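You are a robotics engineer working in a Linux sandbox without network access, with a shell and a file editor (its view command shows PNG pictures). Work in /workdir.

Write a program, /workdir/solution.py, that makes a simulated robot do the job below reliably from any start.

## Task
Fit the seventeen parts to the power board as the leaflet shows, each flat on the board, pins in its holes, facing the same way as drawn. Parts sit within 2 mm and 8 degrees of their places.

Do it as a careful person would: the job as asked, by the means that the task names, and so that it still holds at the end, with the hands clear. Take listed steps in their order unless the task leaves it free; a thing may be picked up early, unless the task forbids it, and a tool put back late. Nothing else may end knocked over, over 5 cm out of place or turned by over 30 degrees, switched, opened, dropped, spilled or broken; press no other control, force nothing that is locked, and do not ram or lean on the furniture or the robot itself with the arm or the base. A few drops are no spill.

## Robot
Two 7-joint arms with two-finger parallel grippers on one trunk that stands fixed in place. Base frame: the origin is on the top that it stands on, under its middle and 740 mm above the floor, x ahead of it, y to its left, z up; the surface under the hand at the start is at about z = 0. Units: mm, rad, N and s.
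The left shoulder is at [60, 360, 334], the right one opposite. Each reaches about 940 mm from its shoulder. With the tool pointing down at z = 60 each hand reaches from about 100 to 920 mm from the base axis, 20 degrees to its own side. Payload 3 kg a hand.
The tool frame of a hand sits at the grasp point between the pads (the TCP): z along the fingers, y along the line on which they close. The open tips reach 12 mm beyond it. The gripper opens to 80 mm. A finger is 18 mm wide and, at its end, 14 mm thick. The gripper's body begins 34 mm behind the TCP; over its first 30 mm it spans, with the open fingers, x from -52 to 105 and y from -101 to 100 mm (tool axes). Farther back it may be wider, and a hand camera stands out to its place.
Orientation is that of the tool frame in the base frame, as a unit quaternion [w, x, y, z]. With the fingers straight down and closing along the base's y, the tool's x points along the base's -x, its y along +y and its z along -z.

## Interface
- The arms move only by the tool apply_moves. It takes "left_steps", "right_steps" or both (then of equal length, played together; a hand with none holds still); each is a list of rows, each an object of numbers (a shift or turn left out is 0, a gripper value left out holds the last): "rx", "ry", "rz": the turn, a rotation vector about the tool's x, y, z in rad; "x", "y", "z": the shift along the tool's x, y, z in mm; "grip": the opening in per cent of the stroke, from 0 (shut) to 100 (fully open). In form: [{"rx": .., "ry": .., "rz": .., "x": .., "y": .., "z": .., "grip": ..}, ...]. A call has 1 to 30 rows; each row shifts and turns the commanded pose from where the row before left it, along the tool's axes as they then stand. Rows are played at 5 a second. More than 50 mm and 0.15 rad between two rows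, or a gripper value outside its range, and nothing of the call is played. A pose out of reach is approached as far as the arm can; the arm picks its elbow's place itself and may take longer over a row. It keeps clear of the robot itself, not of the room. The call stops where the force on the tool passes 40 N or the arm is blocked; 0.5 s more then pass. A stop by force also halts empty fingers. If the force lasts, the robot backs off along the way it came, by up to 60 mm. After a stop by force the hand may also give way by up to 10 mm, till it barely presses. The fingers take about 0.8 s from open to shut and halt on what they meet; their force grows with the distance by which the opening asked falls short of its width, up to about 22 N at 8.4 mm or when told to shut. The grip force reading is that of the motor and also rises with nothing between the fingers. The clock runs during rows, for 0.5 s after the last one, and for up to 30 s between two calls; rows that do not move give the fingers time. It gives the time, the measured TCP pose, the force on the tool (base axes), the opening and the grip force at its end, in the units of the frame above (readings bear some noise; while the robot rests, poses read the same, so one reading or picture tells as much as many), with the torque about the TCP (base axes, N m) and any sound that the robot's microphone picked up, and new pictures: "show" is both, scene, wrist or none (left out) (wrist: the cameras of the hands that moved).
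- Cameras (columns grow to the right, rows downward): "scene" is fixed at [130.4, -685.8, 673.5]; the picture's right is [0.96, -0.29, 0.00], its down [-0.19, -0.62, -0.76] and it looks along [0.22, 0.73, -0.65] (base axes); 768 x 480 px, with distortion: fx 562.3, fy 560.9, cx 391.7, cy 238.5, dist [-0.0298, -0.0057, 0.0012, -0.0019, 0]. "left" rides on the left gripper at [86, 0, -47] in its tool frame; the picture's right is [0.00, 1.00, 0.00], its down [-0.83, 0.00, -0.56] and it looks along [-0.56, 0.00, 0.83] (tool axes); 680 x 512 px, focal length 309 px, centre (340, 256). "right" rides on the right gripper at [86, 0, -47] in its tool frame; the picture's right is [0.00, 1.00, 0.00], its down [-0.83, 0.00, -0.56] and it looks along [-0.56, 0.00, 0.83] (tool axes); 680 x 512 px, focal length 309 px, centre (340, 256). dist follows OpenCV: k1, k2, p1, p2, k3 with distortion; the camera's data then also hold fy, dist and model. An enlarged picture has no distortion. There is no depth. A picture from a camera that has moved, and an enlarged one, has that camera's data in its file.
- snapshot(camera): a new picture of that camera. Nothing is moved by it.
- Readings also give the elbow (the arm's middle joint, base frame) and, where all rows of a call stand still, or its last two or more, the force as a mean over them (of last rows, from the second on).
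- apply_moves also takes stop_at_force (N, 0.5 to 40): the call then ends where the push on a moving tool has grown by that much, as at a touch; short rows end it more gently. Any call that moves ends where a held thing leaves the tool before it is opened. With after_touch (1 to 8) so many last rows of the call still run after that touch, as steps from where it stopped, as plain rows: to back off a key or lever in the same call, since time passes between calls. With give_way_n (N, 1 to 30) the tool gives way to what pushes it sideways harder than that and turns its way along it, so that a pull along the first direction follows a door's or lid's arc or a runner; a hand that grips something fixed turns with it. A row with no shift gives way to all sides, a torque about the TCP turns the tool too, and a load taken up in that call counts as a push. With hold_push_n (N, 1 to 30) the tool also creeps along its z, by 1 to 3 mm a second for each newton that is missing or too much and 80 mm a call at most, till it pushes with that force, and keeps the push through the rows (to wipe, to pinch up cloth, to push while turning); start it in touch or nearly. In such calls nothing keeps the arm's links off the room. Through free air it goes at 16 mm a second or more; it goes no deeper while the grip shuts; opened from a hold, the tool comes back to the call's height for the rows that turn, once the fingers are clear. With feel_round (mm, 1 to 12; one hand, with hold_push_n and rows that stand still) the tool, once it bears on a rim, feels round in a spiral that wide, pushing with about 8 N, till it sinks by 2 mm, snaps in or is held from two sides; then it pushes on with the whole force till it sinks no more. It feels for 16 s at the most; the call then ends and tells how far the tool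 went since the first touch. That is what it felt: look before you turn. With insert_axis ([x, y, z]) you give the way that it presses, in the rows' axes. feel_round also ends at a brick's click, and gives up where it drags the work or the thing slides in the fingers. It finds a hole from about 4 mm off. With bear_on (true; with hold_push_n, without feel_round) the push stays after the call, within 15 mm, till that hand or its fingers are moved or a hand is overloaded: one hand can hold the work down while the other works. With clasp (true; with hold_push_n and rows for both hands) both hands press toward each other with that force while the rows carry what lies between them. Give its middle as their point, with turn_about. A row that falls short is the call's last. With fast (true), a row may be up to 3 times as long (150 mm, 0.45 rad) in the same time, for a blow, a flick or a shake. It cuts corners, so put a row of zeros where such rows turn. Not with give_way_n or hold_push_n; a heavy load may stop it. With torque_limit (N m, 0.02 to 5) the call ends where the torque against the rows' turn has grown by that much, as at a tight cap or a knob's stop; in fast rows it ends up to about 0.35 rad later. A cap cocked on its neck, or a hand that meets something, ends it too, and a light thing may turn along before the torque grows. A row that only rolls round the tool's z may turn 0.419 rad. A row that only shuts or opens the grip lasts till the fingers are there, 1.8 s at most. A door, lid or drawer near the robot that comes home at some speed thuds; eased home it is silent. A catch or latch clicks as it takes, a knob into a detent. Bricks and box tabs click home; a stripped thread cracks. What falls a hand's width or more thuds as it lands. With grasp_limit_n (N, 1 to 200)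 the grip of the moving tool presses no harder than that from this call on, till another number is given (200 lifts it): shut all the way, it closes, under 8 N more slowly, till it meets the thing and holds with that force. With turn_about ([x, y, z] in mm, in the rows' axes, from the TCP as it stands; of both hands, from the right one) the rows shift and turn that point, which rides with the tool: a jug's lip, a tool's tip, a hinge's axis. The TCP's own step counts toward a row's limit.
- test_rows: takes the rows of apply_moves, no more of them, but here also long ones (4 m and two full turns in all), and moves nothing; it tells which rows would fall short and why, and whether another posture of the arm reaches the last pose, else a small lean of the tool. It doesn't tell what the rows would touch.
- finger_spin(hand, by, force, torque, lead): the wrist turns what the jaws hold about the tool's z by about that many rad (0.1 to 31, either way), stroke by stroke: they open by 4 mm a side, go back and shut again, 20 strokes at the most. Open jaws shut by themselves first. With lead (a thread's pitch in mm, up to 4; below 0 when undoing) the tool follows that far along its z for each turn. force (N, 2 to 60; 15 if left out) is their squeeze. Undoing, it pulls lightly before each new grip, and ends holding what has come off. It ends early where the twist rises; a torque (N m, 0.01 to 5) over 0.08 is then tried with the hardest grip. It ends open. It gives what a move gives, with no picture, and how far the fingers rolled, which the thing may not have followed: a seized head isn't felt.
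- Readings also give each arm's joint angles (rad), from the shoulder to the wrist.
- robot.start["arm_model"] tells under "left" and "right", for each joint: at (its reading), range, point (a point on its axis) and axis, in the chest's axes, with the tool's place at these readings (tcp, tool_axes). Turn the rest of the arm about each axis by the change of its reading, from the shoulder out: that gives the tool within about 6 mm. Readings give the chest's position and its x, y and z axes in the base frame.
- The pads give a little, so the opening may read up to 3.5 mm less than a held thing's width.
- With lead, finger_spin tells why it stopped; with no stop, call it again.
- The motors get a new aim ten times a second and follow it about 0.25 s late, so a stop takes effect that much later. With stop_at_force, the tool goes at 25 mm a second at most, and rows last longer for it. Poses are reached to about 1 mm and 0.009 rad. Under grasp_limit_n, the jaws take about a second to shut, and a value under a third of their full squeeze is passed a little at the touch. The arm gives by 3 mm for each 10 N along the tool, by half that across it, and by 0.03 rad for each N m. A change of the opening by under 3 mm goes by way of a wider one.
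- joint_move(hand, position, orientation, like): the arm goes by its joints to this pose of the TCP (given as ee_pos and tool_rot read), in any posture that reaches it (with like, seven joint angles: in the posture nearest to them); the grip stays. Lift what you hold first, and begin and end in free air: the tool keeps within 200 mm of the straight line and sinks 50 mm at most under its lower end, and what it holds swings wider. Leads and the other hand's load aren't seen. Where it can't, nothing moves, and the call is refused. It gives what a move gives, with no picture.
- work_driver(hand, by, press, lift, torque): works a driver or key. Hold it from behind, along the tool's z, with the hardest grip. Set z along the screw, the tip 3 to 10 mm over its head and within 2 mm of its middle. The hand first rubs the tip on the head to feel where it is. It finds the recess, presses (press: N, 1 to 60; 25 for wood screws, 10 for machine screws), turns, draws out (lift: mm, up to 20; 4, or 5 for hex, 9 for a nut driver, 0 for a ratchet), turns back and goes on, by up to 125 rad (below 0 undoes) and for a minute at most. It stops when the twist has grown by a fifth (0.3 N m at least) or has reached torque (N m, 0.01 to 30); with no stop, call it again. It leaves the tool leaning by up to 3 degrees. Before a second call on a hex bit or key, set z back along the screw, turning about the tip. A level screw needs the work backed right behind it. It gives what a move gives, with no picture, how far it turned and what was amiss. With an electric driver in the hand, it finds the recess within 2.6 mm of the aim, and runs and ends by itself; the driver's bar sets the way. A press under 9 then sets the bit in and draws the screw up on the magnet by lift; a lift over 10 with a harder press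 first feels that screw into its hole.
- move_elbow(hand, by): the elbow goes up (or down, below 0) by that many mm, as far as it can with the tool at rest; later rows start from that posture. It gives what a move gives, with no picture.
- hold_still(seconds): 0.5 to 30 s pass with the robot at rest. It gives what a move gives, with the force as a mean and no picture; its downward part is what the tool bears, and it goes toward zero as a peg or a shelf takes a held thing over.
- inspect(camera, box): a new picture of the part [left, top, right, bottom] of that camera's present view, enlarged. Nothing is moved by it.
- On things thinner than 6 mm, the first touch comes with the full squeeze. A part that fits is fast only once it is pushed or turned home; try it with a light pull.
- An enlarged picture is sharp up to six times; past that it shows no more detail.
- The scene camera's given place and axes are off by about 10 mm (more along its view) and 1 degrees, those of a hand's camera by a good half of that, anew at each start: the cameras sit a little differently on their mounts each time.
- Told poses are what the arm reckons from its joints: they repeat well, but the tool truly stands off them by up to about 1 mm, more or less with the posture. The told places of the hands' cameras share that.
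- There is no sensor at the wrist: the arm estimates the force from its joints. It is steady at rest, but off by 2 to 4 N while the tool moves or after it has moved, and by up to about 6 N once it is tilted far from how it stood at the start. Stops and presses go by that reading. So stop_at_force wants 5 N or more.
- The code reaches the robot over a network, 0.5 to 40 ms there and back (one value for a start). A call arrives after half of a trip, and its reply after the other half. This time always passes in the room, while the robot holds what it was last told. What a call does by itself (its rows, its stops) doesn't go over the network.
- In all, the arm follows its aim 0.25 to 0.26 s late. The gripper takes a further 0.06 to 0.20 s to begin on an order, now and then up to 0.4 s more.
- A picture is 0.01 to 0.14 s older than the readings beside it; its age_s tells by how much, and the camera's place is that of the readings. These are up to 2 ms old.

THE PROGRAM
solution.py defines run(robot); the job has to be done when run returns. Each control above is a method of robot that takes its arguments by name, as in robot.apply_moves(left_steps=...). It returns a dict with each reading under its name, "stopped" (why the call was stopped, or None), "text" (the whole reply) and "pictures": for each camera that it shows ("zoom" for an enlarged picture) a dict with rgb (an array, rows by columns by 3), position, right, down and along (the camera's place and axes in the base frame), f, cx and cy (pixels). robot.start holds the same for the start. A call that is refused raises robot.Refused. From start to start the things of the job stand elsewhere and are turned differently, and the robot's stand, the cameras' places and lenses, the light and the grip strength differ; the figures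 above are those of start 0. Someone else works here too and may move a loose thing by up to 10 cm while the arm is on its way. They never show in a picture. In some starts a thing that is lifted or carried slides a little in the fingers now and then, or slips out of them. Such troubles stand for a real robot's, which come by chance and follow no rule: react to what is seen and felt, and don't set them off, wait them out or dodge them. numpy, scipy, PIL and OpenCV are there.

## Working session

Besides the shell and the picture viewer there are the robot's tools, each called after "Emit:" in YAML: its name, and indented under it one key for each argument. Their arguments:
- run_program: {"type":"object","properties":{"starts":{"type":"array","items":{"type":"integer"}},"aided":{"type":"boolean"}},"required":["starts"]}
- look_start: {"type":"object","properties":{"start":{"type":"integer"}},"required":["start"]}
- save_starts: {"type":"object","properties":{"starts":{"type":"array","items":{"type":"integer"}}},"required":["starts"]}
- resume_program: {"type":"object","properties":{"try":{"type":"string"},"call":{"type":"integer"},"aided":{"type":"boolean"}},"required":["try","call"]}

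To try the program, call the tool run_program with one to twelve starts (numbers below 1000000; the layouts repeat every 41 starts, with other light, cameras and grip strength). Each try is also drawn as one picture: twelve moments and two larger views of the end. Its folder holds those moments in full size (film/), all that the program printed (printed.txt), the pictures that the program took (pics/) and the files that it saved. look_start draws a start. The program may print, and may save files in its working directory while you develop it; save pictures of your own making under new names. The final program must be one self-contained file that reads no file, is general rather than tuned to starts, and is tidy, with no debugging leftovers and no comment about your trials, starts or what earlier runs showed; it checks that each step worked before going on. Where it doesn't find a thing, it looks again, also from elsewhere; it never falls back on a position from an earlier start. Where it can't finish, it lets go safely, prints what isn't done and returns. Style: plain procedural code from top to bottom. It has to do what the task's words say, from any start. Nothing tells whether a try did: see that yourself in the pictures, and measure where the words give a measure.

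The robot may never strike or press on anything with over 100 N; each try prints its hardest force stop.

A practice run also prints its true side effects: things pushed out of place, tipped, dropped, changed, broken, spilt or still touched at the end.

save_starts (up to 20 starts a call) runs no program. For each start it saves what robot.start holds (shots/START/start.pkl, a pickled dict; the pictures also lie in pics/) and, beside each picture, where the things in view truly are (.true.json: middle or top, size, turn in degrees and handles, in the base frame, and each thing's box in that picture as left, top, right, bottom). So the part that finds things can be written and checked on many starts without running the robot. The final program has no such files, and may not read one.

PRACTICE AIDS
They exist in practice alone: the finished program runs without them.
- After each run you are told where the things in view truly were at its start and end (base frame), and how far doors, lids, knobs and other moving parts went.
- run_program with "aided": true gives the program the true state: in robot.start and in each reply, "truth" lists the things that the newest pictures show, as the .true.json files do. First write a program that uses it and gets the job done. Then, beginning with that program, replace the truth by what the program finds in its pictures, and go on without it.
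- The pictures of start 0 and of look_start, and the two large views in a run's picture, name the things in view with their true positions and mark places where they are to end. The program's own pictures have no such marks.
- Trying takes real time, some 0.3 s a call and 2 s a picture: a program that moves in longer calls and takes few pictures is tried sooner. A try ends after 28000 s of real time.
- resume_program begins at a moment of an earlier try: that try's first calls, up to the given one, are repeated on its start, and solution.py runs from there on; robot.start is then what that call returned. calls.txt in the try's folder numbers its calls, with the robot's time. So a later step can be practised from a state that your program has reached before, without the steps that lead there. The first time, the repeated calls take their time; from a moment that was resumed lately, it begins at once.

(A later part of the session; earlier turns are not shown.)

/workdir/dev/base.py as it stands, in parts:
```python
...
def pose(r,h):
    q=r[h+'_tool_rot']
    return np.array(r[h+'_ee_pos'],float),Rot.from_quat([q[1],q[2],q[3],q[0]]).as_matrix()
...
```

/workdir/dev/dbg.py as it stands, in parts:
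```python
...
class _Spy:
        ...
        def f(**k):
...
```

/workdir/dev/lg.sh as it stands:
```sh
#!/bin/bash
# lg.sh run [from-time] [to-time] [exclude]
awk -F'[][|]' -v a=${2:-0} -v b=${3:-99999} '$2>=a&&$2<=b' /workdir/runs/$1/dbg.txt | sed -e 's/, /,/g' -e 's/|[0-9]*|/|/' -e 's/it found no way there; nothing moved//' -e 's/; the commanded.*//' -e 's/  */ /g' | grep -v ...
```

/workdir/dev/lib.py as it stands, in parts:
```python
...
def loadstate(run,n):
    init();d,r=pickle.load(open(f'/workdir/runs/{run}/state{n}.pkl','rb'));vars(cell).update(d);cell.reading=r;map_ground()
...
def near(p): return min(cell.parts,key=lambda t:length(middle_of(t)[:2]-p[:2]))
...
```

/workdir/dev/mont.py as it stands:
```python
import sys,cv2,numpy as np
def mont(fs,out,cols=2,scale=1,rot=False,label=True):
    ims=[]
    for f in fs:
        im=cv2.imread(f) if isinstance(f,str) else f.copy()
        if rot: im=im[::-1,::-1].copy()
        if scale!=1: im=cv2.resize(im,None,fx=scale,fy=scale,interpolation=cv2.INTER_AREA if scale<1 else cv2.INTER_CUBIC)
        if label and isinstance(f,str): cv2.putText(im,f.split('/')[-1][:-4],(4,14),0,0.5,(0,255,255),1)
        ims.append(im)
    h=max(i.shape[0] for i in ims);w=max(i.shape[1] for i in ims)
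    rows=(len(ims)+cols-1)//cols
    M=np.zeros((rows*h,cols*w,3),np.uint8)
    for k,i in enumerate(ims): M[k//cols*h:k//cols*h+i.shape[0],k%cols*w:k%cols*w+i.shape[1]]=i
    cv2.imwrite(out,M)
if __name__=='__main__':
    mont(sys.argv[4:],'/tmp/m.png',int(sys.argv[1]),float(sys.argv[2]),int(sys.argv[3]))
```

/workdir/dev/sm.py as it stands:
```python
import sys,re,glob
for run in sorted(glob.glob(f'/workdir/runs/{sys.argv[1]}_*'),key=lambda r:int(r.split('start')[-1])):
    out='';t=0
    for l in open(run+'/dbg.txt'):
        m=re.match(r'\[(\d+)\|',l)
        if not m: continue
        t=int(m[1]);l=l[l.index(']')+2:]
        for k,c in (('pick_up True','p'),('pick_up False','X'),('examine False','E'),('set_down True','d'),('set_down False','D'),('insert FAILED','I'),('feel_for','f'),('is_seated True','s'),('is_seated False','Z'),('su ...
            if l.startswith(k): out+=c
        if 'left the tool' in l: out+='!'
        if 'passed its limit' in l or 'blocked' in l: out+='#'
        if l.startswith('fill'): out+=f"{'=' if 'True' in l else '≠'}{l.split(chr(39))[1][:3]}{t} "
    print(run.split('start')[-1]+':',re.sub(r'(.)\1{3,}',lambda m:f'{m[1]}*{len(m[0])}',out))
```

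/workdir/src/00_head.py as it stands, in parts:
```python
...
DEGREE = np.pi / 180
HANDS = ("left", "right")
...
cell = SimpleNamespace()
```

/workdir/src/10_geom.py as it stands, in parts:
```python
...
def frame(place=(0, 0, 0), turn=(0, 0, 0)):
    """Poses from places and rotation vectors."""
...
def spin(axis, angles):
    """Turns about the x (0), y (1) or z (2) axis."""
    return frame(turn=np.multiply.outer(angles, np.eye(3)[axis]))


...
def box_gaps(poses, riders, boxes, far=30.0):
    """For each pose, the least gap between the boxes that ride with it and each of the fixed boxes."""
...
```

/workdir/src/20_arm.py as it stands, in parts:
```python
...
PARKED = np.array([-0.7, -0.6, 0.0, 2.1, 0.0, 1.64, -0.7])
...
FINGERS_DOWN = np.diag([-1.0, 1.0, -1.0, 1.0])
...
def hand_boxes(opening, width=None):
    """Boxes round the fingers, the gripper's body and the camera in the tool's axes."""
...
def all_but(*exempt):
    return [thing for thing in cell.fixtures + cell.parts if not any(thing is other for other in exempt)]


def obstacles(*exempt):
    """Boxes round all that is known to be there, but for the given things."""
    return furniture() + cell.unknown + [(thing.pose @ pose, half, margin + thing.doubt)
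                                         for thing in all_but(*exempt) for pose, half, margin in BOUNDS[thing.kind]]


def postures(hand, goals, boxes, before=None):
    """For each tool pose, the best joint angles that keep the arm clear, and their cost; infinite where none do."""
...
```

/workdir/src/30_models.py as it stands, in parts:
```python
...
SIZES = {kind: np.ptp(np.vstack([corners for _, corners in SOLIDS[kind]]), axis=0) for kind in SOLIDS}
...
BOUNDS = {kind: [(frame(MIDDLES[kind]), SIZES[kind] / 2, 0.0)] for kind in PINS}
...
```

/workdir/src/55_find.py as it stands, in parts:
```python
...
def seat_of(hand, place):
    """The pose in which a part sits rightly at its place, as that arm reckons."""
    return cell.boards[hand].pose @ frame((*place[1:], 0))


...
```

Emit:
run_program:
  starts: [410,411,412,413,414,415,416,417,418,419,420]
  aided: true

```text
start 410: the program ran to its end; ended at 1591 s after 1287 calls; force stops 0; side effects: none; picture: runs/036_start410/film.png
truly, at the start (base frame, mm): heat sink middle [253.0, 431.0, 16.0], turned 28.0 degrees; heat sink middle [474.0, 347.0, 7.0], turned 95.0 degrees; transformer middle [321.0, 476.0, 18.0], turned -9.0 degrees; striped relay middle [221.0, 307.0, 10.0], turned -38.0 degrees; striped relay middle [173.0, 234.0, 11.0], turned -25.0 degrees; terminal block middle [359.0, 227.0, 7.0], turned 32.0 degrees; terminal block middle [233.0, 236.0, 7.0], turned -13.0 degrees; can capacitor middle [171.0, -71.0, 11.0], turned -46.0 degrees; can capacitor middle [353.0, -247.0, 32.0], turned -155.0 degrees; ring choke middle [368.0, -327.0, 15.0], turned 51.0 degrees; film capacitor middle [217.0, -90.0, 6.0], turned 90.0 degrees; film capacitor middle [221.0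, 75.0, 6.0], turned 116.0 degrees; round buzzer middle [419.0, -212.0, 8.0], turned -76.0 degrees; wide white socket middle [225.0, 147.0, 10.0], turned 64.0 degrees; small red socket middle [210.0, -168.0, 5.0], turned -19.0 degrees; leaflet middle [558.0, 78.0, 133.0], turned -79.0 degrees
truly, at the end (base frame, mm): heat sink middle [363.0, 158.0, 41.0], turned -90.0 degrees; heat sink middle [363.0, 104.0, 41.0], turned -90.0 degrees; transformer middle [361.0, 48.0, 37.0], turned -90.0 degrees; striped relay middle [312.0, 86.0, 30.0], turned -90.0 degrees; striped relay middle [312.0, 162.0, 30.0], turned -90.0 degrees; striped relay middle [312.0, 124.0, 30.0], turned -90.0 degrees; terminal block middle [263.0, 162.0, 30.0], turned -90.0 degrees; terminal block middle [263.0, 86.0, 30.0], turned -91.0 degrees; terminal block middle [263.0, 124.0, 30.0], turned -91.0 degrees; can capacitor middle [364.0, -5.0, 38.0], turned -89.0 degrees; can capacitor middle [324.0, -27.0, 38.0], turned -91.0 degrees; ring choke middle [312.0, 48.0, 35.0], turned 90.0 degrees; film capacitor middle [267.0, 48.0, 32.0], turned 91.0 degrees; film capacitor middle [267.0, 16.0, 32.0], turned 90.0 degrees; round buzzer middle [315.0, 12.0, 28.0], turned -88.0 degrees; wide white socket middle [286.0, -25.0, 28.0], turned 89.0 degrees
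All seventeen parts are fitted.
1591 176 287

start 411: the program ran to its end; ended at 1579 s after 1272 calls; force stops 0; side effects: none; picture: runs/036_start411/film.png
truly, at the start (base frame, mm): heat sink middle [304.0, 472.0, 7.0], turned -177.0 degrees; heat sink middle [146.0, 67.0, 7.0], turned 51.0 degrees; striped relay middle [361.0, 231.0, 11.0], turned -137.0 degrees; striped relay middle [187.0, 230.0, 8.0], turned -103.0 degrees; striped relay middle [361.0, 331.0, 11.0], turned -114.0 degrees; terminal block middle [152.0, 191.0, 7.0], turned -95.0 degrees; terminal block middle [376.0, 294.0, 11.0], turned -69.0 degrees; can capacitor middle [149.0, -253.0, 11.0], turned -114.0 degrees; can capacitor middle [378.0, -98.0, 11.0], turned 94.0 degrees; ring choke middle [387.0, -223.0, 15.0], turned -61.0 degrees; film capacitor middle [285.0, -332.0, 6.0], turned -118.0 degrees; film capacitor middle [121.0, -10.0, 6.0], turned 64.0 degrees; round buzzer middle [150.0, -212.0, 8.0], turned -110.0 degrees; wide white socket middle [387.0, 35.0, 9.0], turned 47.0 degrees; small red socket middle [158.0, -69.0, 5.0], turned -107.0 degrees; leaflet middle [525.0, 147.0, 133.0], turned -90.0 degrees
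truly, at the end (base frame, mm): heat sink middle [313.0, 158.0, 41.0], turned -89.0 degrees; heat sink middle [313.0, 104.0, 41.0], turned -90.0 degrees; transformer middle [311.0, 48.0, 37.0], turned -90.0 degrees; striped relay middle [262.0, 124.0, 30.0], turned -90.0 degrees; striped relay middle [262.0, 86.0, 30.0], turned -90.0 degrees; striped relay middle [262.0, 162.0, 30.0], turned -90.0 degrees; terminal block middle [213.0, 86.0, 30.0], turned -88.0 degrees; terminal block middle [213.0, 124.0, 30.0], turned -90.0 degrees; terminal block middle [213.0, 162.0, 30.0], turned -90.0 degrees; can capacitor middle [274.0, -27.0, 38.0], turned -92.0 degrees; can capacitor middle [314.0, -5.0, 38.0], turned -93.0 degrees; ring choke middle [262.0, 48.0, 35.0], turned 90.0 degrees; film capacitor middle [217.0, 16.0, 32.0], turned -90.0 degrees; film capacitor middle [217.0, 48.0, 32.0], turned 90.0 degrees; round buzzer middle [265.0, 12.0, 28.0], turned -87.0 degrees; wide white socket middle [236.0, -25.0, 28.0], turned 90.0 degrees
All seventeen parts are fitted.
1579 169 280

start 412: the program ran to its end; ended at 2212 s after 1657 calls; force stops 0; side effects: none; picture: runs/036_start412/film.png
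truly, at the start (base frame, mm): heat sink middle [196.0, 239.0, 7.0], turned -46.0 degrees; heat sink middle [434.0, 357.0, 7.0], turned 16.0 degrees; transformer middle [371.0, 522.0, 18.0], turned 64.0 degrees; striped relay middle [312.0, 277.0, 8.0], turned 85.0 degrees; striped relay middle [415.0, 485.0, 11.0], turned 6.0 degrees; striped relay middle [405.0, 298.0, 11.0], turned -4.0 degrees; terminal block middle [220.0, 139.0, 7.0], turned -41.0 degrees; terminal block middle [240.0, 290.0, 9.0], turned -175.0 degrees; can capacitor middle [290.0, -239.0, 11.0], turned -6.0 degrees; can capacitor middle [212.0, -190.0, 11.0], turned -166.0 degrees; ring choke middle [208.0, 51.0, 15.0], turned 122.0 degrees; film capacitor middle [248.0, -35.0, 13.0], turned -25.0 degrees; film capacitor middle [413.0, 107.0, 6.0], turned 67.0 degrees; round buzzer middle [436.0, -128.0, 8.0], turned -3.0 degrees; wide white socket middle [366.0, -243.0, 5.0], turned -16.0 degrees; small red socket middle [372.0, -109.0, 22.0], turned -94.0 degrees
truly, at the end (base frame, mm): heat sink middle [363.0, 154.0, 41.0], turned -90.0 degrees; heat sink middle [363.0, 208.0, 41.0], turned -90.0 degrees; transformer middle [361.0, 98.0, 37.0], turned -90.0 degrees; striped relay middle [312.0, 136.0, 30.0], turned -90.0 degrees; striped relay middle [312.0, 174.0, 30.0], turned -90.0 degrees; striped relay middle [312.0, 212.0, 30.0], turned -90.0 degrees; terminal block middle [263.0, 136.0, 30.0], turned -90.0 degrees; terminal block middle [263.0, 174.0, 30.0], turned -90.0 degrees; terminal block middle [263.0, 212.0, 30.0], turned -90.0 degrees; can capacitor middle [324.0, 23.0, 38.0], turned -90.0 degrees; can capacitor middle [364.0, 45.0, 38.0], turned -88.0 degrees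; ring choke middle [312.0, 98.0, 35.0], turned 90.0 degrees; film capacitor middle [267.0, 98.0, 32.0], turned 90.0 degrees; film capacitor middle [267.0, 66.0, 32.0], turned 90.0 degrees; round buzzer middle [315.0, 62.0, 28.0], turned 89.0 degrees; wide white socket middle [286.0, 25.0, 28.0], turned -90.0 degrees
All seventeen parts are fitted.
2212 764 424

start 413: the program ran to its end; ended at 1378 s after 1106 calls; force stops 0; side effects: none; picture: runs/036_start413/film.png
truly, at the start (base frame, mm): heat sink middle [315.0, 279.0, 25.0], turned 58.0 degrees; heat sink middle [241.0, 362.0, 7.0], turned 119.0 degrees; transformer middle [308.0, 360.0, 18.0], turned 3.0 degrees; striped relay middle [171.0, 249.0, 11.0], turned 115.0 degrees; striped relay middle [418.0, -72.0, 11.0], turned -1.0 degrees; striped relay middle [365.0, 361.0, 11.0], turned 150.0 degrees; terminal block middle [434.0, 42.0, 7.0], turned -53.0 degrees; terminal block middle [210.0, -6.0, 7.0], turned -162.0 degrees; terminal block middle [180.0, 74.0, 7.0], turned -85.0 degrees; can capacitor middle [278.0, -199.0, 11.0], turned 0.0 degrees; can capacitor middle [163.0, -282.0, 11.0], turned -37.0 degrees; ring choke middle [211.0, -174.0, 15.0], turned 150.0 degrees; film capacitor middle [216.0, -303.0, 6.0], turned 19.0 degrees; film capacitor middle [262.0, -418.0, 6.0], turned 176.0 degrees; round buzzer middle [191.0, -216.0, 8.0], turned 122.0 degrees; wide white socket middle [227.0, -76.0, 9.0], turned -106.0 degrees
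truly, at the end (base frame, mm): heat sink middle [363.0, 58.0, 41.0], turned -90.0 degrees; heat sink middle [363.0, 4.0, 41.0], turned -91.0 degrees; transformer middle [361.0, -52.0, 37.0], turned -90.0 degrees; striped relay middle [312.0, 24.0, 30.0], turned -90.0 degrees; striped relay middle [312.0, 62.0, 30.0], turned -90.0 degrees; striped relay middle [312.0, -14.0, 30.0], turned -89.0 degrees; terminal block middle [263.0, 62.0, 30.0], turned -90.0 degrees; terminal block middle [263.0, -14.0, 30.0], turned -90.0 degrees; terminal block middle [263.0, 24.0, 30.0], turned -90.0 degrees; can capacitor middle [364.0, -105.0, 38.0], turned -90.0 degrees; can capacitor middle [324.0, -127.0, 38.0], turned -93.0 degrees; ring choke middle [312.0, -52.0, 35.0], turned 90.0 degrees; film capacitor middle [267.0, -84.0, 32.0], turned -90.0 degrees; film capacitor middle [267.0, -52.0, 32.0], turned 90.0 degrees; round buzzer middle [315.0, -88.0, 28.0], turned 91.0 degrees; wide white socket middle [286.0, -125.0, 28.0], turned -90.0 degrees
All seventeen parts are fitted.
1378 134 255

start 414: the program ran to its end; ended at 2610 s after 1897 calls; force stops 0; side effects: pw relay2 is still touched; picture: runs/036_start414/film.png
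truly, at the start (base frame, mm): heat sink middle [98.0, 132.0, 7.0], turned 145.0 degrees; heat sink middle [282.0, 71.0, 21.0], turned -17.0 degrees; striped relay middle [316.0, -7.0, 11.0], turned -71.0 degrees; striped relay middle [327.0, 108.0, 11.0], turned 165.0 degrees; terminal block middle [358.0, 184.0, 7.0], turned -72.0 degrees; terminal block middle [305.0, 158.0, 9.0], turned 75.0 degrees; terminal block middle [128.0, 84.0, 7.0], turned 162.0 degrees; can capacitor middle [106.0, -173.0, 11.0], turned -89.0 degrees; can capacitor middle [335.0, -268.0, 11.0], turned 57.0 degrees; ring choke middle [217.0, -445.0, 15.0], turned -37.0 degrees; film capacitor middle [330.0, -430.0, 6.0], turned -161.0 degrees; film capacitor middle [321.0, -70.0, 6.0], turned 167.0 degrees; round buzzer middle [327.0, -136.0, 8.0], turned 21.0 degrees; wide white socket middle [93.0, -225.0, 9.0], turned -76.0 degrees; small red socket middle [180.0, -237.0, 9.0], turned -37.0 degrees; leaflet middle [482.0, -53.0, 133.0], turned -87.0 degrees
truly, at the end (base frame, mm): heat sink middle [97.0, 131.0, 7.0], turned 148.0 degrees; heat sink middle [282.0, 68.0, 21.0], turned -9.0 degrees; transformer middle [83.0, -31.0, 18.0], turned -56.0 degrees; striped relay middle [316.0, -7.0, 11.0], turned -71.0 degrees; striped relay middle [212.0, 12.0, 30.0], turned -90.0 degrees; terminal block middle [163.0, -64.0, 30.0], turned -90.0 degrees; terminal block middle [163.0, 12.0, 30.0], turned -91.0 degrees; terminal block middle [153.0, 150.0, 24.0], turned 102.0 degrees; can capacitor middle [106.0, -173.0, 11.0], turned -89.0 degrees; ring choke middle [217.0, -445.0, 15.0], turned -37.0 degrees; pink kitting pad middle [195.0, 199.0, 9.0], turned -78.0 degrees; leaflet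 middle [482.0, -53.0, 133.0], turned -87.0 degrees; pink kitting pad middle [201.0, -332.0, 9.0], turned -88.0 degrees
limit
2610 490 460

start 415: the program ran to its end; ended at 1558 s after 1306 calls; force stops 0; side effects: none; picture: runs/036_start415/film.png
truly, at the start (base frame, mm): heat sink middle [221.0, 304.0, 15.0], turned -175.0 degrees; heat sink middle [397.0, 428.0, 7.0], turned 110.0 degrees; transformer middle [269.0, 405.0, 18.0], turned -167.0 degrees; striped relay middle [197.0, 233.0, 11.0], turned -116.0 degrees; striped relay middle [430.0, 371.0, 11.0], turned -30.0 degrees; striped relay middle [213.0, 377.0, 11.0], turned 20.0 degrees; terminal block middle [313.0, 178.0, 7.0], turned -178.0 degrees; terminal block middle [422.0, 270.0, 7.0], turned -110.0 degrees; terminal block middle [443.0, 185.0, 7.0], turned -85.0 degrees; can capacitor middle [196.0, -150.0, 11.0], turned -39.0 degrees; can capacitor middle [434.0, -302.0, 11.0], turned 92.0 degrees; ring choke middle [460.0, -217.0, 15.0], turned 161.0 degrees; film capacitor middle [418.0, -90.0, 6.0], turned 23.0 degrees; film capacitor middle [183.0, 31.0, 6.0], turned -126.0 degrees; round buzzer middle [444.0, -266.0, 8.0], turned -124.0 degrees; wide white socket middle [348.0, -374.0, 9.0], turned 88.0 degrees
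truly, at the end (base frame, mm): heat sink middle [363.0, 108.0, 41.0], turned -89.0 degrees; heat sink middle [363.0, 54.0, 41.0], turned -90.0 degrees; transformer middle [361.0, -2.0, 37.0], turned -90.0 degrees; striped relay middle [312.0, 36.0, 30.0], turned -90.0 degrees; striped relay middle [312.0, 112.0, 30.0], turned -90.0 degrees; striped relay middle [312.0, 74.0, 30.0], turned -90.0 degrees; terminal block middle [263.0, 74.0, 30.0], turned -90.0 degrees; terminal block middle [263.0, 112.0, 30.0], turned -90.0 degrees; terminal block middle [263.0, 36.0, 30.0], turned -90.0 degrees; can capacitor middle [324.0, -77.0, 38.0], turned -90.0 degrees; can capacitor middle [364.0, -55.0, 38.0], turned -91.0 degrees; ring choke middle [312.0, -2.0, 35.0], turned 90.0 degrees; film capacitor middle [267.0, -34.0, 32.0], turned -91.0 degrees; film capacitor middle [267.0, -2.0, 32.0], turned 90.0 degrees; round buzzer middle [315.0, -38.0, 28.0], turned -93.0 degrees; wide white socket middle [286.0, -75.0, 28.0], turned -89.0 degrees
All seventeen parts are fitted.
1558 158 300

start 416: the program ran to its end; ended at 1563 s after 1262 calls; force stops 0; side effects: none; picture: runs/036_start416/film.png
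truly, at the start (base frame, mm): heat sink middle [438.0, 344.0, 16.0], turned -70.0 degrees; heat sink middle [195.0, 387.0, 7.0], turned -85.0 degrees; transformer middle [180.0, 69.0, 18.0], turned -40.0 degrees; striped relay middle [184.0, 264.0, 11.0], turned 85.0 degrees; striped relay middle [216.0, 256.0, 8.0], turned 29.0 degrees; striped relay middle [183.0, 137.0, 11.0], turned -41.0 degrees; terminal block middle [373.0, 178.0, 7.0], turned 94.0 degrees; terminal block middle [209.0, 325.0, 7.0], turned 144.0 degrees; terminal block middle [472.0, 292.0, 7.0], turned -64.0 degrees; can capacitor middle [435.0, -296.0, 11.0], turned 89.0 degrees; can capacitor middle [441.0, -159.0, 11.0], turned 93.0 degrees; ring choke middle [363.0, -173.0, 7.0], turned 179.0 degrees; film capacitor middle [213.0, -175.0, 6.0], turned -87.0 degrees; film capacitor middle [192.0, -92.0, 6.0], turned 136.0 degrees; round buzzer middle [238.0, -251.0, 8.0], turned 115.0 degrees; wide white socket middle [182.0, -144.0, 9.0], turned 149.0 degrees
truly, at the end (base frame, mm): heat sink middle [363.0, 54.0, 41.0], turned -90.0 degrees; heat sink middle [363.0, 108.0, 41.0], turned -90.0 degrees; transformer middle [361.0, -2.0, 37.0], turned -90.0 degrees; striped relay middle [312.0, 112.0, 30.0], turned -90.0 degrees; striped relay middle [312.0, 36.0, 30.0], turned -90.0 degrees; striped relay middle [312.0, 74.0, 30.0], turned -90.0 degrees; terminal block middle [263.0, 112.0, 30.0], turned -90.0 degrees; terminal block middle [263.0, 36.0, 30.0], turned -90.0 degrees; terminal block middle [263.0, 74.0, 30.0], turned -90.0 degrees; can capacitor middle [324.0, -77.0, 38.0], turned -93.0 degrees; can capacitor middle [364.0, -55.0, 38.0], turned -88.0 degrees; ring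 choke middle [312.0, -2.0, 35.0], turned -90.0 degrees; film capacitor middle [267.0, -34.0, 32.0], turned -90.0 degrees; film capacitor middle [267.0, -2.0, 32.0], turned 90.0 degrees; round buzzer middle [315.0, -38.0, 28.0], turned 90.0 degrees; wide white socket middle [286.0, -75.0, 28.0], turned -90.0 degrees
All seventeen parts are fitted.
1563 160 279

start 417: the program ran to its end; ended at 1349 s after 1145 calls; force stops 0; side effects: none; picture: runs/036_start417/film.png
truly, at the start (base frame, mm): heat sink middle [435.0, 101.0, 7.0], turned 100.0 degrees; heat sink middle [199.0, 92.0, 15.0], turned -108.0 degrees; transformer middle [399.0, 418.0, 18.0], turned -144.0 degrees; striped relay middle [348.0, 431.0, 11.0], turned 1.0 degrees; striped relay middle [163.0, 227.0, 11.0], turned 173.0 degrees; striped relay middle [190.0, 19.0, 11.0], turned 67.0 degrees; terminal block middle [458.0, 310.0, 7.0], turned 156.0 degrees; terminal block middle [199.0, 148.0, 7.0], turned 68.0 degrees; terminal block middle [172.0, 81.0, 7.0], turned 162.0 degrees; can capacitor middle [163.0, -186.0, 11.0], turned 136.0 degrees; can capacitor middle [288.0, -363.0, 11.0], turned 68.0 degrees; ring choke middle [191.0, -272.0, 15.0], turned -174.0 degrees; film capacitor middle [405.0, -210.0, 6.0], turned -176.0 degrees; film capacitor middle [403.0, -161.0, 6.0], turned -40.0 degrees; round buzzer middle [366.0, -383.0, 8.0], turned 174.0 degrees; wide white socket middle [228.0, -165.0, 22.0], turned -140.0 degrees
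truly, at the end (base frame, mm): heat sink middle [363.0, 108.0, 41.0], turned -91.0 degrees; heat sink middle [363.0, 54.0, 41.0], turned -90.0 degrees; transformer middle [361.0, -2.0, 37.0], turned -90.0 degrees; striped relay middle [312.0, 112.0, 30.0], turned -90.0 degrees; striped relay middle [312.0, 36.0, 30.0], turned -91.0 degrees; striped relay middle [312.0, 74.0, 30.0], turned -90.0 degrees; terminal block middle [263.0, 36.0, 30.0], turned -91.0 degrees; terminal block middle [263.0, 74.0, 30.0], turned -90.0 degrees; terminal block middle [263.0, 112.0, 30.0], turned -90.0 degrees; can capacitor middle [324.0, -77.0, 38.0], turned -89.0 degrees; can capacitor middle [364.0, -55.0, 38.0], turned -93.0 degrees; ring choke middle [312.0, -2.0, 35.0], turned -90.0 degrees; film capacitor middle [267.0, -34.0, 32.0], turned 90.0 degrees; film capacitor middle [267.0, -2.0, 32.0], turned -90.0 degrees; round buzzer middle [315.0, -38.0, 28.0], turned 90.0 degrees; wide white socket middle [286.0, -75.0, 28.0], turned 90.0 degrees
All seventeen parts are fitted.
1349 143 258

start 418: the program ran to its end; ended at 1420 s after 1181 calls; force stops 0; side effects: none; picture: runs/036_start418/film.png
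truly, at the start (base frame, mm): heat sink middle [341.0, 407.0, 7.0], turned -34.0 degrees; heat sink middle [431.0, 154.0, 7.0], turned 67.0 degrees; transformer middle [413.0, -17.0, 18.0], turned -87.0 degrees; striped relay middle [256.0, 183.0, 8.0], turned -101.0 degrees; striped relay middle [245.0, 407.0, 11.0], turned -114.0 degrees; striped relay middle [210.0, 226.0, 11.0], turned 158.0 degrees; terminal block middle [316.0, 188.0, 9.0], turned 180.0 degrees; terminal block middle [416.0, 298.0, 7.0], turned 120.0 degrees; terminal block middle [429.0, 49.0, 7.0], turned -146.0 degrees; can capacitor middle [348.0, -389.0, 11.0], turned -170.0 degrees; can capacitor middle [418.0, -220.0, 11.0], turned -115.0 degrees; ring choke middle [251.0, -356.0, 15.0], turned 55.0 degrees; film capacitor middle [189.0, -56.0, 6.0], turned 68.0 degrees; film capacitor middle [222.0, -166.0, 6.0], turned 90.0 degrees; round buzzer middle [190.0, -119.0, 8.0], turned -161.0 degrees; wide white socket middle [214.0, 37.0, 9.0], turned 148.0 degrees
truly, at the end (base frame, mm): heat sink middle [363.0, 108.0, 41.0], turned -90.0 degrees; heat sink middle [363.0, 54.0, 41.0], turned -90.0 degrees; transformer middle [361.0, -2.0, 37.0], turned -90.0 degrees; striped relay middle [312.0, 36.0, 30.0], turned -90.0 degrees; striped relay middle [312.0, 74.0, 30.0], turned -90.0 degrees; striped relay middle [312.0, 112.0, 30.0], turned -90.0 degrees; terminal block middle [263.0, 112.0, 30.0], turned -90.0 degrees; terminal block middle [263.0, 36.0, 30.0], turned -90.0 degrees; terminal block middle [263.0, 74.0, 30.0], turned -90.0 degrees; can capacitor middle [364.0, -55.0, 38.0], turned -89.0 degrees; can capacitor middle [324.0, -77.0, 38.0], turned -88.0 degrees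; ring choke middle [312.0, -2.0, 35.0], turned 90.0 degrees; film capacitor middle [267.0, -34.0, 32.0], turned 90.0 degrees; film capacitor middle [267.0, -2.0, 32.0], turned -90.0 degrees; round buzzer middle [315.0, -38.0, 28.0], turned -93.0 degrees; wide white socket middle [286.0, -75.0, 28.0], turned -90.0 degrees
All seventeen parts are fitted.
1420 160 269

start 419: the program ran to its end; ended at 1405 s after 1156 calls; force stops 0; side effects: none; picture: runs/036_start419/film.png
truly, at the start (base frame, mm): heat sink middle [472.0, 193.0, 7.0], turned 125.0 degrees; heat sink middle [311.0, 275.0, 19.0], turned -150.0 degrees; transformer middle [271.0, 82.0, 18.0], turned -173.0 degrees; striped relay middle [243.0, 288.0, 11.0], turned 35.0 degrees; striped relay middle [217.0, 37.0, 11.0], turned 154.0 degrees; striped relay middle [181.0, 166.0, 11.0], turned -59.0 degrees; terminal block middle [408.0, 279.0, 7.0], turned -179.0 degrees; terminal block middle [187.0, 275.0, 7.0], turned 17.0 degrees; terminal block middle [185.0, 2.0, 7.0], turned 87.0 degrees; can capacitor middle [421.0, 18.0, 11.0], turned 91.0 degrees; can capacitor middle [215.0, -248.0, 11.0], turned 89.0 degrees; ring choke middle [210.0, -105.0, 15.0], turned 160.0 degrees; film capacitor middle [343.0, -236.0, 10.0], turned 79.0 degrees; film capacitor middle [215.0, -308.0, 6.0], turned 82.0 degrees; round buzzer middle [168.0, -254.0, 8.0], turned 95.0 degrees; wide white socket middle [395.0, -499.0, 9.0], turned -30.0 degrees
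truly, at the end (base frame, mm): heat sink middle [363.0, -46.0, 41.0], turned -90.0 degrees; heat sink middle [363.0, 8.0, 41.0], turned -90.0 degrees; transformer middle [361.0, -102.0, 37.0], turned -90.0 degrees; striped relay middle [312.0, 12.0, 30.0], turned -90.0 degrees; striped relay middle [312.0, -64.0, 30.0], turned -90.0 degrees; striped relay middle [312.0, -26.0, 30.0], turned -90.0 degrees; terminal block middle [263.0, -26.0, 30.0], turned -90.0 degrees; terminal block middle [263.0, -64.0, 30.0], turned -90.0 degrees; terminal block middle [263.0, 12.0, 30.0], turned -90.0 degrees; can capacitor middle [364.0, -155.0, 38.0], turned -87.0 degrees; can capacitor middle [324.0, -177.0, 38.0], turned -90.0 degrees; ring choke middle [312.0, -102.0, 35.0], turned 90.0 degrees; film capacitor middle [267.0, -102.0, 32.0], turned 90.0 degrees; film capacitor middle [267.0, -134.0, 32.0], turned -90.0 degrees; round buzzer middle [315.0, -138.0, 28.0], turned 91.0 degrees; wide white socket middle [286.0, -175.0, 28.0], turned 90.0 degrees
All seventeen parts are fitted.
1405 148 255

start 420: the program ran to its end; ended at 1437 s after 1218 calls; force stops 0; side effects: none; picture: runs/036_start420/film.png
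truly, at the start (base frame, mm): heat sink middle [450.0, 386.0, 7.0], turned -169.0 degrees; heat sink middle [447.0, 332.0, 7.0], turned 148.0 degrees; transformer middle [175.0, 198.0, 18.0], turned -126.0 degrees; striped relay middle [313.0, 409.0, 11.0], turned 113.0 degrees; striped relay middle [375.0, 181.0, 8.0], turned -117.0 degrees; striped relay middle [223.0, 189.0, 8.0], turned 21.0 degrees; terminal block middle [220.0, 9.0, 7.0], turned 149.0 degrees; terminal block middle [195.0, 96.0, 7.0], turned 28.0 degrees; terminal block middle [414.0, 245.0, 7.0], turned 100.0 degrees; can capacitor middle [423.0, 16.0, 11.0], turned -89.0 degrees; can capacitor middle [343.0, -338.0, 16.0], turned 173.0 degrees; ring choke middle [417.0, -135.0, 15.0], turned 171.0 degrees; film capacitor middle [151.0, -159.0, 6.0], turned 32.0 degrees; film capacitor middle [181.0, -200.0, 26.0], turned 149.0 degrees; round buzzer middle [429.0, -342.0, 8.0], turned -98.0 degrees; wide white socket middle [147.0, -80.0, 9.0], turned 131.0 degrees
truly, at the end (base frame, mm): heat sink middle [363.0, 108.0, 41.0], turned -90.0 degrees; heat sink middle [363.0, 54.0, 41.0], turned -90.0 degrees; transformer middle [361.0, -2.0, 37.0], turned -90.0 degrees; striped relay middle [312.0, 36.0, 30.0], turned -90.0 degrees; striped relay middle [312.0, 112.0, 30.0], turned -90.0 degrees; striped relay middle [312.0, 74.0, 30.0], turned -90.0 degrees; terminal block middle [263.0, 74.0, 30.0], turned -90.0 degrees; terminal block middle [263.0, 36.0, 30.0], turned -90.0 degrees; terminal block middle [263.0, 112.0, 30.0], turned -90.0 degrees; can capacitor middle [324.0, -77.0, 38.0], turned -90.0 degrees; can capacitor middle [364.0, -55.0, 38.0], turned -92.0 degrees;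 ring choke middle [312.0, -2.0, 35.0], turned 90.0 degrees; film capacitor middle [267.0, -34.0, 32.0], turned 89.0 degrees; film capacitor middle [267.0, -2.0, 32.0], turned 90.0 degrees; round buzzer middle [315.0, -38.0, 28.0], turned -93.0 degrees; wide white socket middle [286.0, -75.0, 28.0], turned -90.0 degrees
All seventeen parts are fitted.
1436 162 273
```

```bash
cd /workdir; python3 dev/sm.py 036
```

```text
410: Vpsps=buz232 pdpRs=whi327 pdps=red407 sssXpdps=ter531 pRdps=ter627 Epdpsps=ter770 ssspRZ=rel830 pRs=rel866 pdps=rel953 s*6ps=cho1005 pdps=fil1083 pdps=fil1172 s*6pRs=tra1234 ps=can1285 pdpsps=can1403 s*9pRs=hea1475 pdps=hea1564 s*17
411: VpRdps=buz238 pdps=whi337 pdps=red414 ssspdpfZps=ter557 pdps=ter637 pdpRfsps=ter765 sssps=rel819 ps=rel852 pdpZ=rel942 s*6ps=cho995 pdps=fil1079 pdps=fil1159 s*6ps=tra1214 ps=can1269 psps=can1364 s*9psps=hea1454 pdps=hea1548 s*17
412: Vps=buz199 ps=whi247 ps=red293 ssspdpfsps=ter434 pdps=ter519 pdpsps=ter633 sssps=rel678 pRs=rel724 pRRs=rel768 s*6ps=cho810 ps=fil854 pdps=fil940 s*6ps=tra991 pd!Xps=can1119 pfs=can1175 s*9pRRdp!IVEpdps=hea1504 VEVE≠hea1760 s*16VEEVpdps=hea2187 s*17
413: Vpspdps=buz287 pdps=whi367 ps=red409 ssspdps=ter487 pdpZ=ter567 pdpsps=ter666 sssps=rel709 pZ=rel759 ps=rel799 s*6ps=cho851 ps=fil900 pdps=fil990 s*6ps=tra1041 pfs=can1080 pdpffIffs=can1236 s*9ps=hea1295 pfs=hea1351 s*17
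414: Vpdpfs=buz269 ps=whi324 pRdpdpsps=red496 ssspdps=ter587 pdXpdpsps=ter782 pdXpdpspspspspfspspspsps≠ter1173 sspspspspspspspspspspspspd≠ter1588 sspdpIIfspspspspspfspspspspdpZ≠ter2133 ss!X!X!Xpspspspspspspspsps≠ter2556 pf
415: Vpfs=buz198 pdps=whi268 pdps=red352 ssspdpsps=ter468 pdps=ter550 Epdpfsp!Ipdpsps=ter802 sssps=rel848 ps=rel903 ps=rel946 s*6pZ=cho998 p!Dps=fil1100 pdp!Ips=fil1229 s*6ps=tra1278 ps=can1328 ps=can1382 s*9pdps=hea1479 ps=hea1531 s*17
416: VpRfhspdpfs=buz300 pdps=whi375 ps=red413 ssspdps=ter500 pRRdps=ter586 pdpsps=ter704 sssps=rel754 pZ=rel800 pdpZ=rel889 s*6pdpdps=cho1013 pdps=fil1100 Eps=fil1178 s*6ps=tra1225 pdpfs=can1320 pdps=can1416 s*9pfs=hea1487 ps=hea1536 s*17
417: VXEpRRs=buz244 ps=whi299 ps=red339 ssspdps=ter427 ps=ter471 pdpsps=ter573 sssps=rel629 ps=rel667 ps=rel709 s*6ps=cho755 pdpfs=fil832 pdps=fil913 s*6ps=tra959 pdps=can1042 pdps=can1128 s*9pdps=hea1220 pdpsps=hea1325 s*17
418: Vps=buz201 pdpRs=whi290 pdps=red381 sssps=ter431 pdps=ter508 pdpsps=ter624 ssspRs=rel676 ps=rel721 pdps=rel803 s*6ps=cho858 pdps=fil936 ps=fil988 s*6ps=tra1028 EpZ=can1099 pfZps=can1217 s*9pdps=hea1301 pdps=hea1395 s*17
419: Vps=buz216 pdps=whi311 pRs=red358 ssspdps=ter441 pdps=ter533 pdpsps=ter649 sssps=rel698 ps=rel740 pZ=rel779 s*6ps=cho830 ps=fil867 pdps=fil949 s*6ps=tra998 pRdps=can1084 pdpfs=can1190 s*9pdps=hea1306 psps=hea1378 s*17
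420: Vps=buz189 pdps=whi276 ps=red322 ssspdps=ter403 pdps=ter493 pdpspRs=ter613 sssXEpdpRs=rel725 pdp!IpZ=rel852 pdps=rel933 s*6ps=cho975 hhps=fil1024 pdps=fil1107 s*6ps=tra1162 pdps=can1235 ps=can1278 s*9psps=hea1363 ps=hea1411 s*17
```

```bash
cd /workdir; dev/lg.sh 036_start414 496 1060 'measure_hold|fit_holes|holes_seen|is_seated True|touch_down|find_skew|press_home' 150
```

```text
[496|81] fill ==== True ('red socket',95,-58)
[507|84] check_board 3
[507|84] -- move 376 termin[306,158,9]t105y75
[526|87] examine True r termin[306,158,9]t107y74 q0.74 l33 moved [1.0,2.0] ERR[-1.0,0.1,0.2]t1y-1
[536|90] pick_up True #389 lay2 c14.9 w23/23 t-2,-0>-19 q[0.68] w22.4
[536|91] plan_end lay2 c14.2 w23/23 t-3,-0>-19
[544|91] set_down True termin[254,184,25]t90y120
[544|91] -- move 407 termin[254,184,25]t90y120
[553|94] examine True r termin[254,184,24]t90y121 q0.68 l26 moved [1.0,2.0] ERR[-0.7,0.2,-0.5]t0y0
[564|95] pick_up True #416 BOARD c7.4 w23/23 t53,-1>-32 l6 q[0.78] w22.0
[564|96] plan_end BOARD c3.6 w22/22 t53,-1>-32 l6
[587|100] fill ==== True ('terminal block',-92,-52)
[587|100] -- move 448 termin[127,82,7]t90y162
[597|103] examine True r termin[127,83,7]t88y164 q0.67 l45 moved [0.0,3.0] ERR[-0.4,0.9,-0.5]t-2y2
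[607|104] pick_up True #457 lay2 c15.3 w23/23 t-17,-0>-15 q[0.59] w22.0
[607|105] plan_end lay2 c14.2 w22/22 t-17,-0>-16
[618|105] set_down True termin[254,145,24]t90y180
[618|105] -- move 476 termin[254,145,24]t90y180
[637|108] examine True l termin[255,145,25]t91y179 q0.78 l73 moved [1.0,1.0] ERR[0.2,-0.2,-0.4]t1y-0
[664|112] look_again [255. 145. 25.] 17 new ['termin[254,145,24]t90y179']
[664|112] pick_up False #488 PAD c16.6 w23/23 t49,-0>-32 l9 q[0.79] w36.8
[664|112] -- move 509 termin[359,185,7]t89y-72
[675|114] examine True r termin[360,186,6]t89y-72 q0.74 l60 moved [1.0,1.0] ERR[-0.2,0.9,-0.8]t-1y0
[689|115] pick_up True #517 lay2 c16.4 w23/23 t-4,0>-4 q[0.74] w22.0
[689|116] plan_end lay2 c14.2 w22/22 t-6,0>-5
[697|116] set_down True termin[274,223,24]t90y-30
[697|116] -- move 535 termin[274,223,24]t90y-30
[715|119] examine True l termin[274,223,25]t89y-30 q0.75 l65 moved [1.0,1.0] ERR[-0.5,0.3,-0.4]t-1y-0
[728|120] pick_up True #548 PAD c16.5 w23/23 t59,0>-30 l0 q[0.82] w22.0
[728|121] plan_end PAD c12.9 w22/22 t59,0>-30 l0
[747|125] -- move 576 termin[163,143,27]t0y90
[767|126] pick_up True #576 BOARD c5.5 w23/23 t0,0>-0 l0 q[0.65] w22.4
[767|127] plan_end BOARD c2.0 w23/23 t-0,0>-0 l0
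[767|127] low_way NONE
[782|131] fill ==== True ('terminal block',-16,-52)
[782|131] -- move 602 termin[254,144,24]t90y179
[794|134] examine True r termin[255,145,24]t90y179 q0.71 l48 moved [1.0,1.0] ERR[0.1,0.2,-0.8]t-0y-0
[804|137] pick_up True #611 lay2 c14.6 w23/23 t0,0>0 q[0.78] w22.0
[804|138] plan_end lay2 c14.2 w22/22 t-0,0>-1
[811|138] set_down True termin[254,144,24]t90y180
[811|138] -- move 629 termin[254,144,24]t90y180
[828|141] examine True l termin[253,143,25]t91y-180 q0.75 l73 moved [2.0,1.0] ERR[-0.2,0.3,-0.4]t1y0
[854|145] look_again [253. 143. 25.] 17 new ['termin[252,144,25]t91y179']
[854|145] pick_up False #641 PAD c15.7 w23/23 t49,-0>-32 l9 q[0.77] w37.1
[854|145] -- move 662 termin[252,144,25]t91y179
[864|148] examine True r termin[252,143,25]t90y-180 q0.67 l59 moved [1.0,1.0] ERR[-0.8,0.5,-0.5]t0y0
[875|151] pick_up True #671 lay2 c15.9 w23/23 t19,-0>19 q[0.76] w22.0
[875|152] plan_end lay2 c14.2 w22/22 t19,-0>19
[883|152] set_down True termin[254,144,24]t90y-150
[883|152] -- move 689 termin[254,144,24]t90y-150
[894|155] examine True r termin[254,143,24]t89y-149 q0.70 l50 moved [0.0,1.0] ERR[-0.3,0.2,-0.7]t-1y1
[907|156] pick_up True #698 PAD c15.9 w23/23 t-33,0>47 l-9 q[0.61] w22.0
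[907|157] plan_end PAD c13.1 w22/22 t-33,1>47 l-9
[921|161] -- move 722 termin[162,143,26]t0y90
[947|162] pick_up True #722 PAD c26.7 w13/13 t34,-0>34 l-0 q[0.81] w12.2
[947|163] plan_end PAD c24.7 w13/13 t34,-0>34 l-0
[956|167] -- move 745 termin[163,141,27]t0y90
[982|168] pick_up True #745 PAD c33.9 w13/13 t-22,-0>-23 l0 q[0.64] w12.2
[982|169] plan_end PAD c31.6 w13/13 t-22,0>-22 l0
[992|173] -- move 768 termin[163,142,26]t0y90
[1011|174] pick_up True #768 PAD c41.6 w23/23 t-11,-0>-11 l0 q[0.67] w22.0
[1011|175] plan_end PAD c38.8 w22/22 t-11,0>-11 l0
[1021|179] -- move 789 termin[162,142,27]t0y90
[1040|180] pick_up True #789 PAD c49.4 w23/23 t11,-0>11 l-0 q[0.78] w22.0
[1040|181] plan_end PAD c46.1 w22/22 t11,0>11 l-0
[1055|183] feel_for_holes [-0.4 -0.6 -4.7] F[0.7,1.3,0.2] it sank and bears again,or is held fro
[1058|185] -- move 810 termin[162,142,26]t0y90
```

```bash
cd /workdir; python3 dev/sm.py 022 | grep '^4'; cat dev/t6.py; cat > /tmp/t6.py <<'E'
exec(open('/workdir/dev/lib.py').read())
loadstate('036_start414',745);part=near((163,141));place=('terminal block',-54,-52);boxes=obstacles(part)
names=['table','wall','standfoot','standarm','post']+['foot']*10+['unknown']*len(cell.unknown)+[t.kind for t in all_but(part) for b in BOUNDS[t.kind]]
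print(cell.fixtures[0].pose[:3,3])
for turn in range(4):
  for tilt in (-45,-34,-22,-11,0,11,22,34,45,56):
    g=frame((0,0,19),(0,0,turn*np.pi/2))@FINGERS_DOWN@spin(1,tilt*DEGREE);w=SIZES[part.kind][1-turn%2]
    goal=(seat_of('left',place)@g)[None];r=hand_boxes(w+4,w);f=box_gaps(goal,r[:6],boxes)[0];b=box_gaps(goal,r[6:],boxes)[0]
    print(turn,tilt,round(w),'fingers',f.min().round(1),names[f.argmin()],'body',b.min().round(1),names[b.argmin()],[postures(h,goal,boxes,PARKED)[1].round(1)[0].item() for h in HANDS])
E
python3 /tmp/t6.py
```

```text
4: Vpdps=buz210 wXpRs=whi267 wXwXpdpsps=red418 Xpdps=ter520 pdpspRs=ter622 pdpdpdpdpdpdpdpdpdpdpdpd≠ter986 ps=rel1011 ps=rel1046 ps=rel1083 XpR*4fs=cho1156 pdpwIwIsps=fil1251 pRs=fil1292 XXpffIffIffIdps=tra1544 pwDwDwDwDwDwDpdwwwpdpffIfs=can1804 ps=can1840 ps=hea1878 EwXwXpdps=hea1989 s*16pdpdpdpdpdwXp
exec(open('/workdir/dev/lib.py').read())
_s=open('/workdir/dev/dbg.py').read();exec(_s[_s.index('def pdesc'):].split('\n#--')[0])
from multiprocessing import Pool
def one(s):
    loadrun(RUNS[s]);cell.fixtures,cell.parts=pickle.load(open(f'/tmp/parts{s}.pkl','rb'));map_ground();fake();out=[]
    for f in cell.parts: f.laid=False;cell.tried=[];f.place=None
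    for pl in PLACES:
        f=[f for f in cell.parts if f.kind==pl[0] and not f.place][0];t0=time.time();r=[];bc=99
        for h in hands_for(middle_of(f)):
            p=plan_move(h,f,pl);r.append(h[0]+' '+pdesc(p));bc=min(bc,p.cost-7*max(moves_left(f.pose[2,2])-2,0) if p else 99)
            ideal=p is not None and ((p.target.plate.kind=='pad') if p.target else moves_left(p.rest.up[2]))<moves_left(f.pose[2,2])
            if ideal: break
        out.append((s,ideal,p,f"{s} {f.kind[:8]:8s} {middle_of(f).round()} t{np.degrees(np.arccos(f.pose[2,2])):.0f} {r} {time.time()-t0:.1f}s",time.time()-t0,bc))
        f.pose=seat_of('left',pl);f.place=pl
    return out
S=[int(a) for a in sys.argv[2:]] or range(12)
R=sum(Pool(2).map(one,S,1),[])
for r in R:
    if sys.argv[1]=='all' or sys.argv[1]=='bad' and not r[1] or r[5]>21: print(r[3])
print(len(R),sum(r[1] for r in R),np.mean([r[4] for r in R]))
[214.81 -79.81  24.  ]
0 -45 13 fingers 3.6 board body -21.3 standarm [17.5, 1.5]
0 -34 13 fingers 3.5 board body -21.3 standarm [15.7, 1.5]
0 -22 13 fingers 4.0 board body -21.3 standarm [3.0, 1.5]
0 -11 13 fingers 5.0 board body -21.3 standarm [1.3, 1.5]
0 0 13 fingers 6.5 board body -20.3 standarm [1.1, 1.7]
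0 11 13 fingers 5.0 board body -17.1 standarm [1.0, 2.8]
0 22 13 fingers 4.0 board body -13.7 standarm [1.0, 15.5]
0 34 13 fingers 3.5 board body -3.2 standarm [1.0, 16.1]
0 45 13 fingers 3.6 board body 7.5 standarm [1.2, 17.8]
0 56 13 fingers 4.3 board body -2.2 board [2.4, 18.5]
1 -45 23 fingers -1.9 terminal block body -25.8 standarm [inf, inf]
1 -34 23 fingers -1.9 terminal block body -19.1 standarm [inf, inf]
1 -22 23 fingers -1.9 terminal block body -19.1 standarm [inf, inf]
1 -11 23 fingers -1.9 terminal block body -19.1 standarm [3.4, 3.7]
1 0 23 fingers -1.9 terminal block body -18.1 standarm [1.6, 1.8]
1 11 23 fingers -1.9 terminal block body 1.0 standarm [1.2, 1.3]
1 22 23 fingers -1.9 terminal block body 21.0 standarm [0.9, 1.0]
1 34 23 fingers -1.9 terminal block body 23.3 buzzer [0.8, 0.8]
1 45 23 fingers -1.9 terminal block body 10.7 board [0.8, 0.8]
1 56 23 fingers -1.9 terminal block body -2.2 board [0.8, 0.8]
2 -45 13 fingers 3.6 board body -15.7 board [1.6, 17.8]
2 -34 13 fingers 3.5 board body -3.2 standarm [1.5, 16.1]
2 -22 13 fingers 4.0 board body -13.7 standarm [1.5, 15.5]
2 -11 13 fingers 5.0 board body -17.1 standarm [1.5, 2.4]
2 0 13 fingers 6.5 board body -20.3 standarm [1.5, 1.4]
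2 11 13 fingers 5.0 board body -21.3 standarm [1.6, 1.0]
2 22 13 fingers 4.0 board body -21.3 standarm [3.4, 1.0]
2 34 13 fingers 3.5 board body -21.3 standarm [15.7, 1.1]
2 45 13 fingers 3.6 board body -21.3 standarm [17.5, 1.0]
2 56 13 fingers 4.3 board body -21.3 standarm [17.6, 1.0]
3 -45 23 fingers -1.9 terminal block body -15.7 board [0.7, 0.8]
3 -34 23 fingers -1.9 terminal block body 4.3 board [0.7, 0.8]
3 -22 23 fingers -1.9 terminal block body 26.7 board [0.7, 0.8]
3 -11 23 fingers -1.9 terminal block body 30.0 table [0.9, 1.1]
3 0 23 fingers -1.9 terminal block body 30.0 table [1.1, 1.4]
3 11 23 fingers -1.9 terminal block body 18.2 standarm [1.4, 1.5]
3 22 23 fingers -1.9 terminal block body 5.3 standarm [inf, inf]
3 34 23 fingers -1.9 terminal block body -7.4 standarm [inf, inf]
3 45 23 fingers -1.9 terminal block body -25.8 standarm [inf, inf]
3 56 23 fingers -1.9 terminal block body -46.6 standarm [inf, inf]
```

View /workdir/runs/036_start414/film.png

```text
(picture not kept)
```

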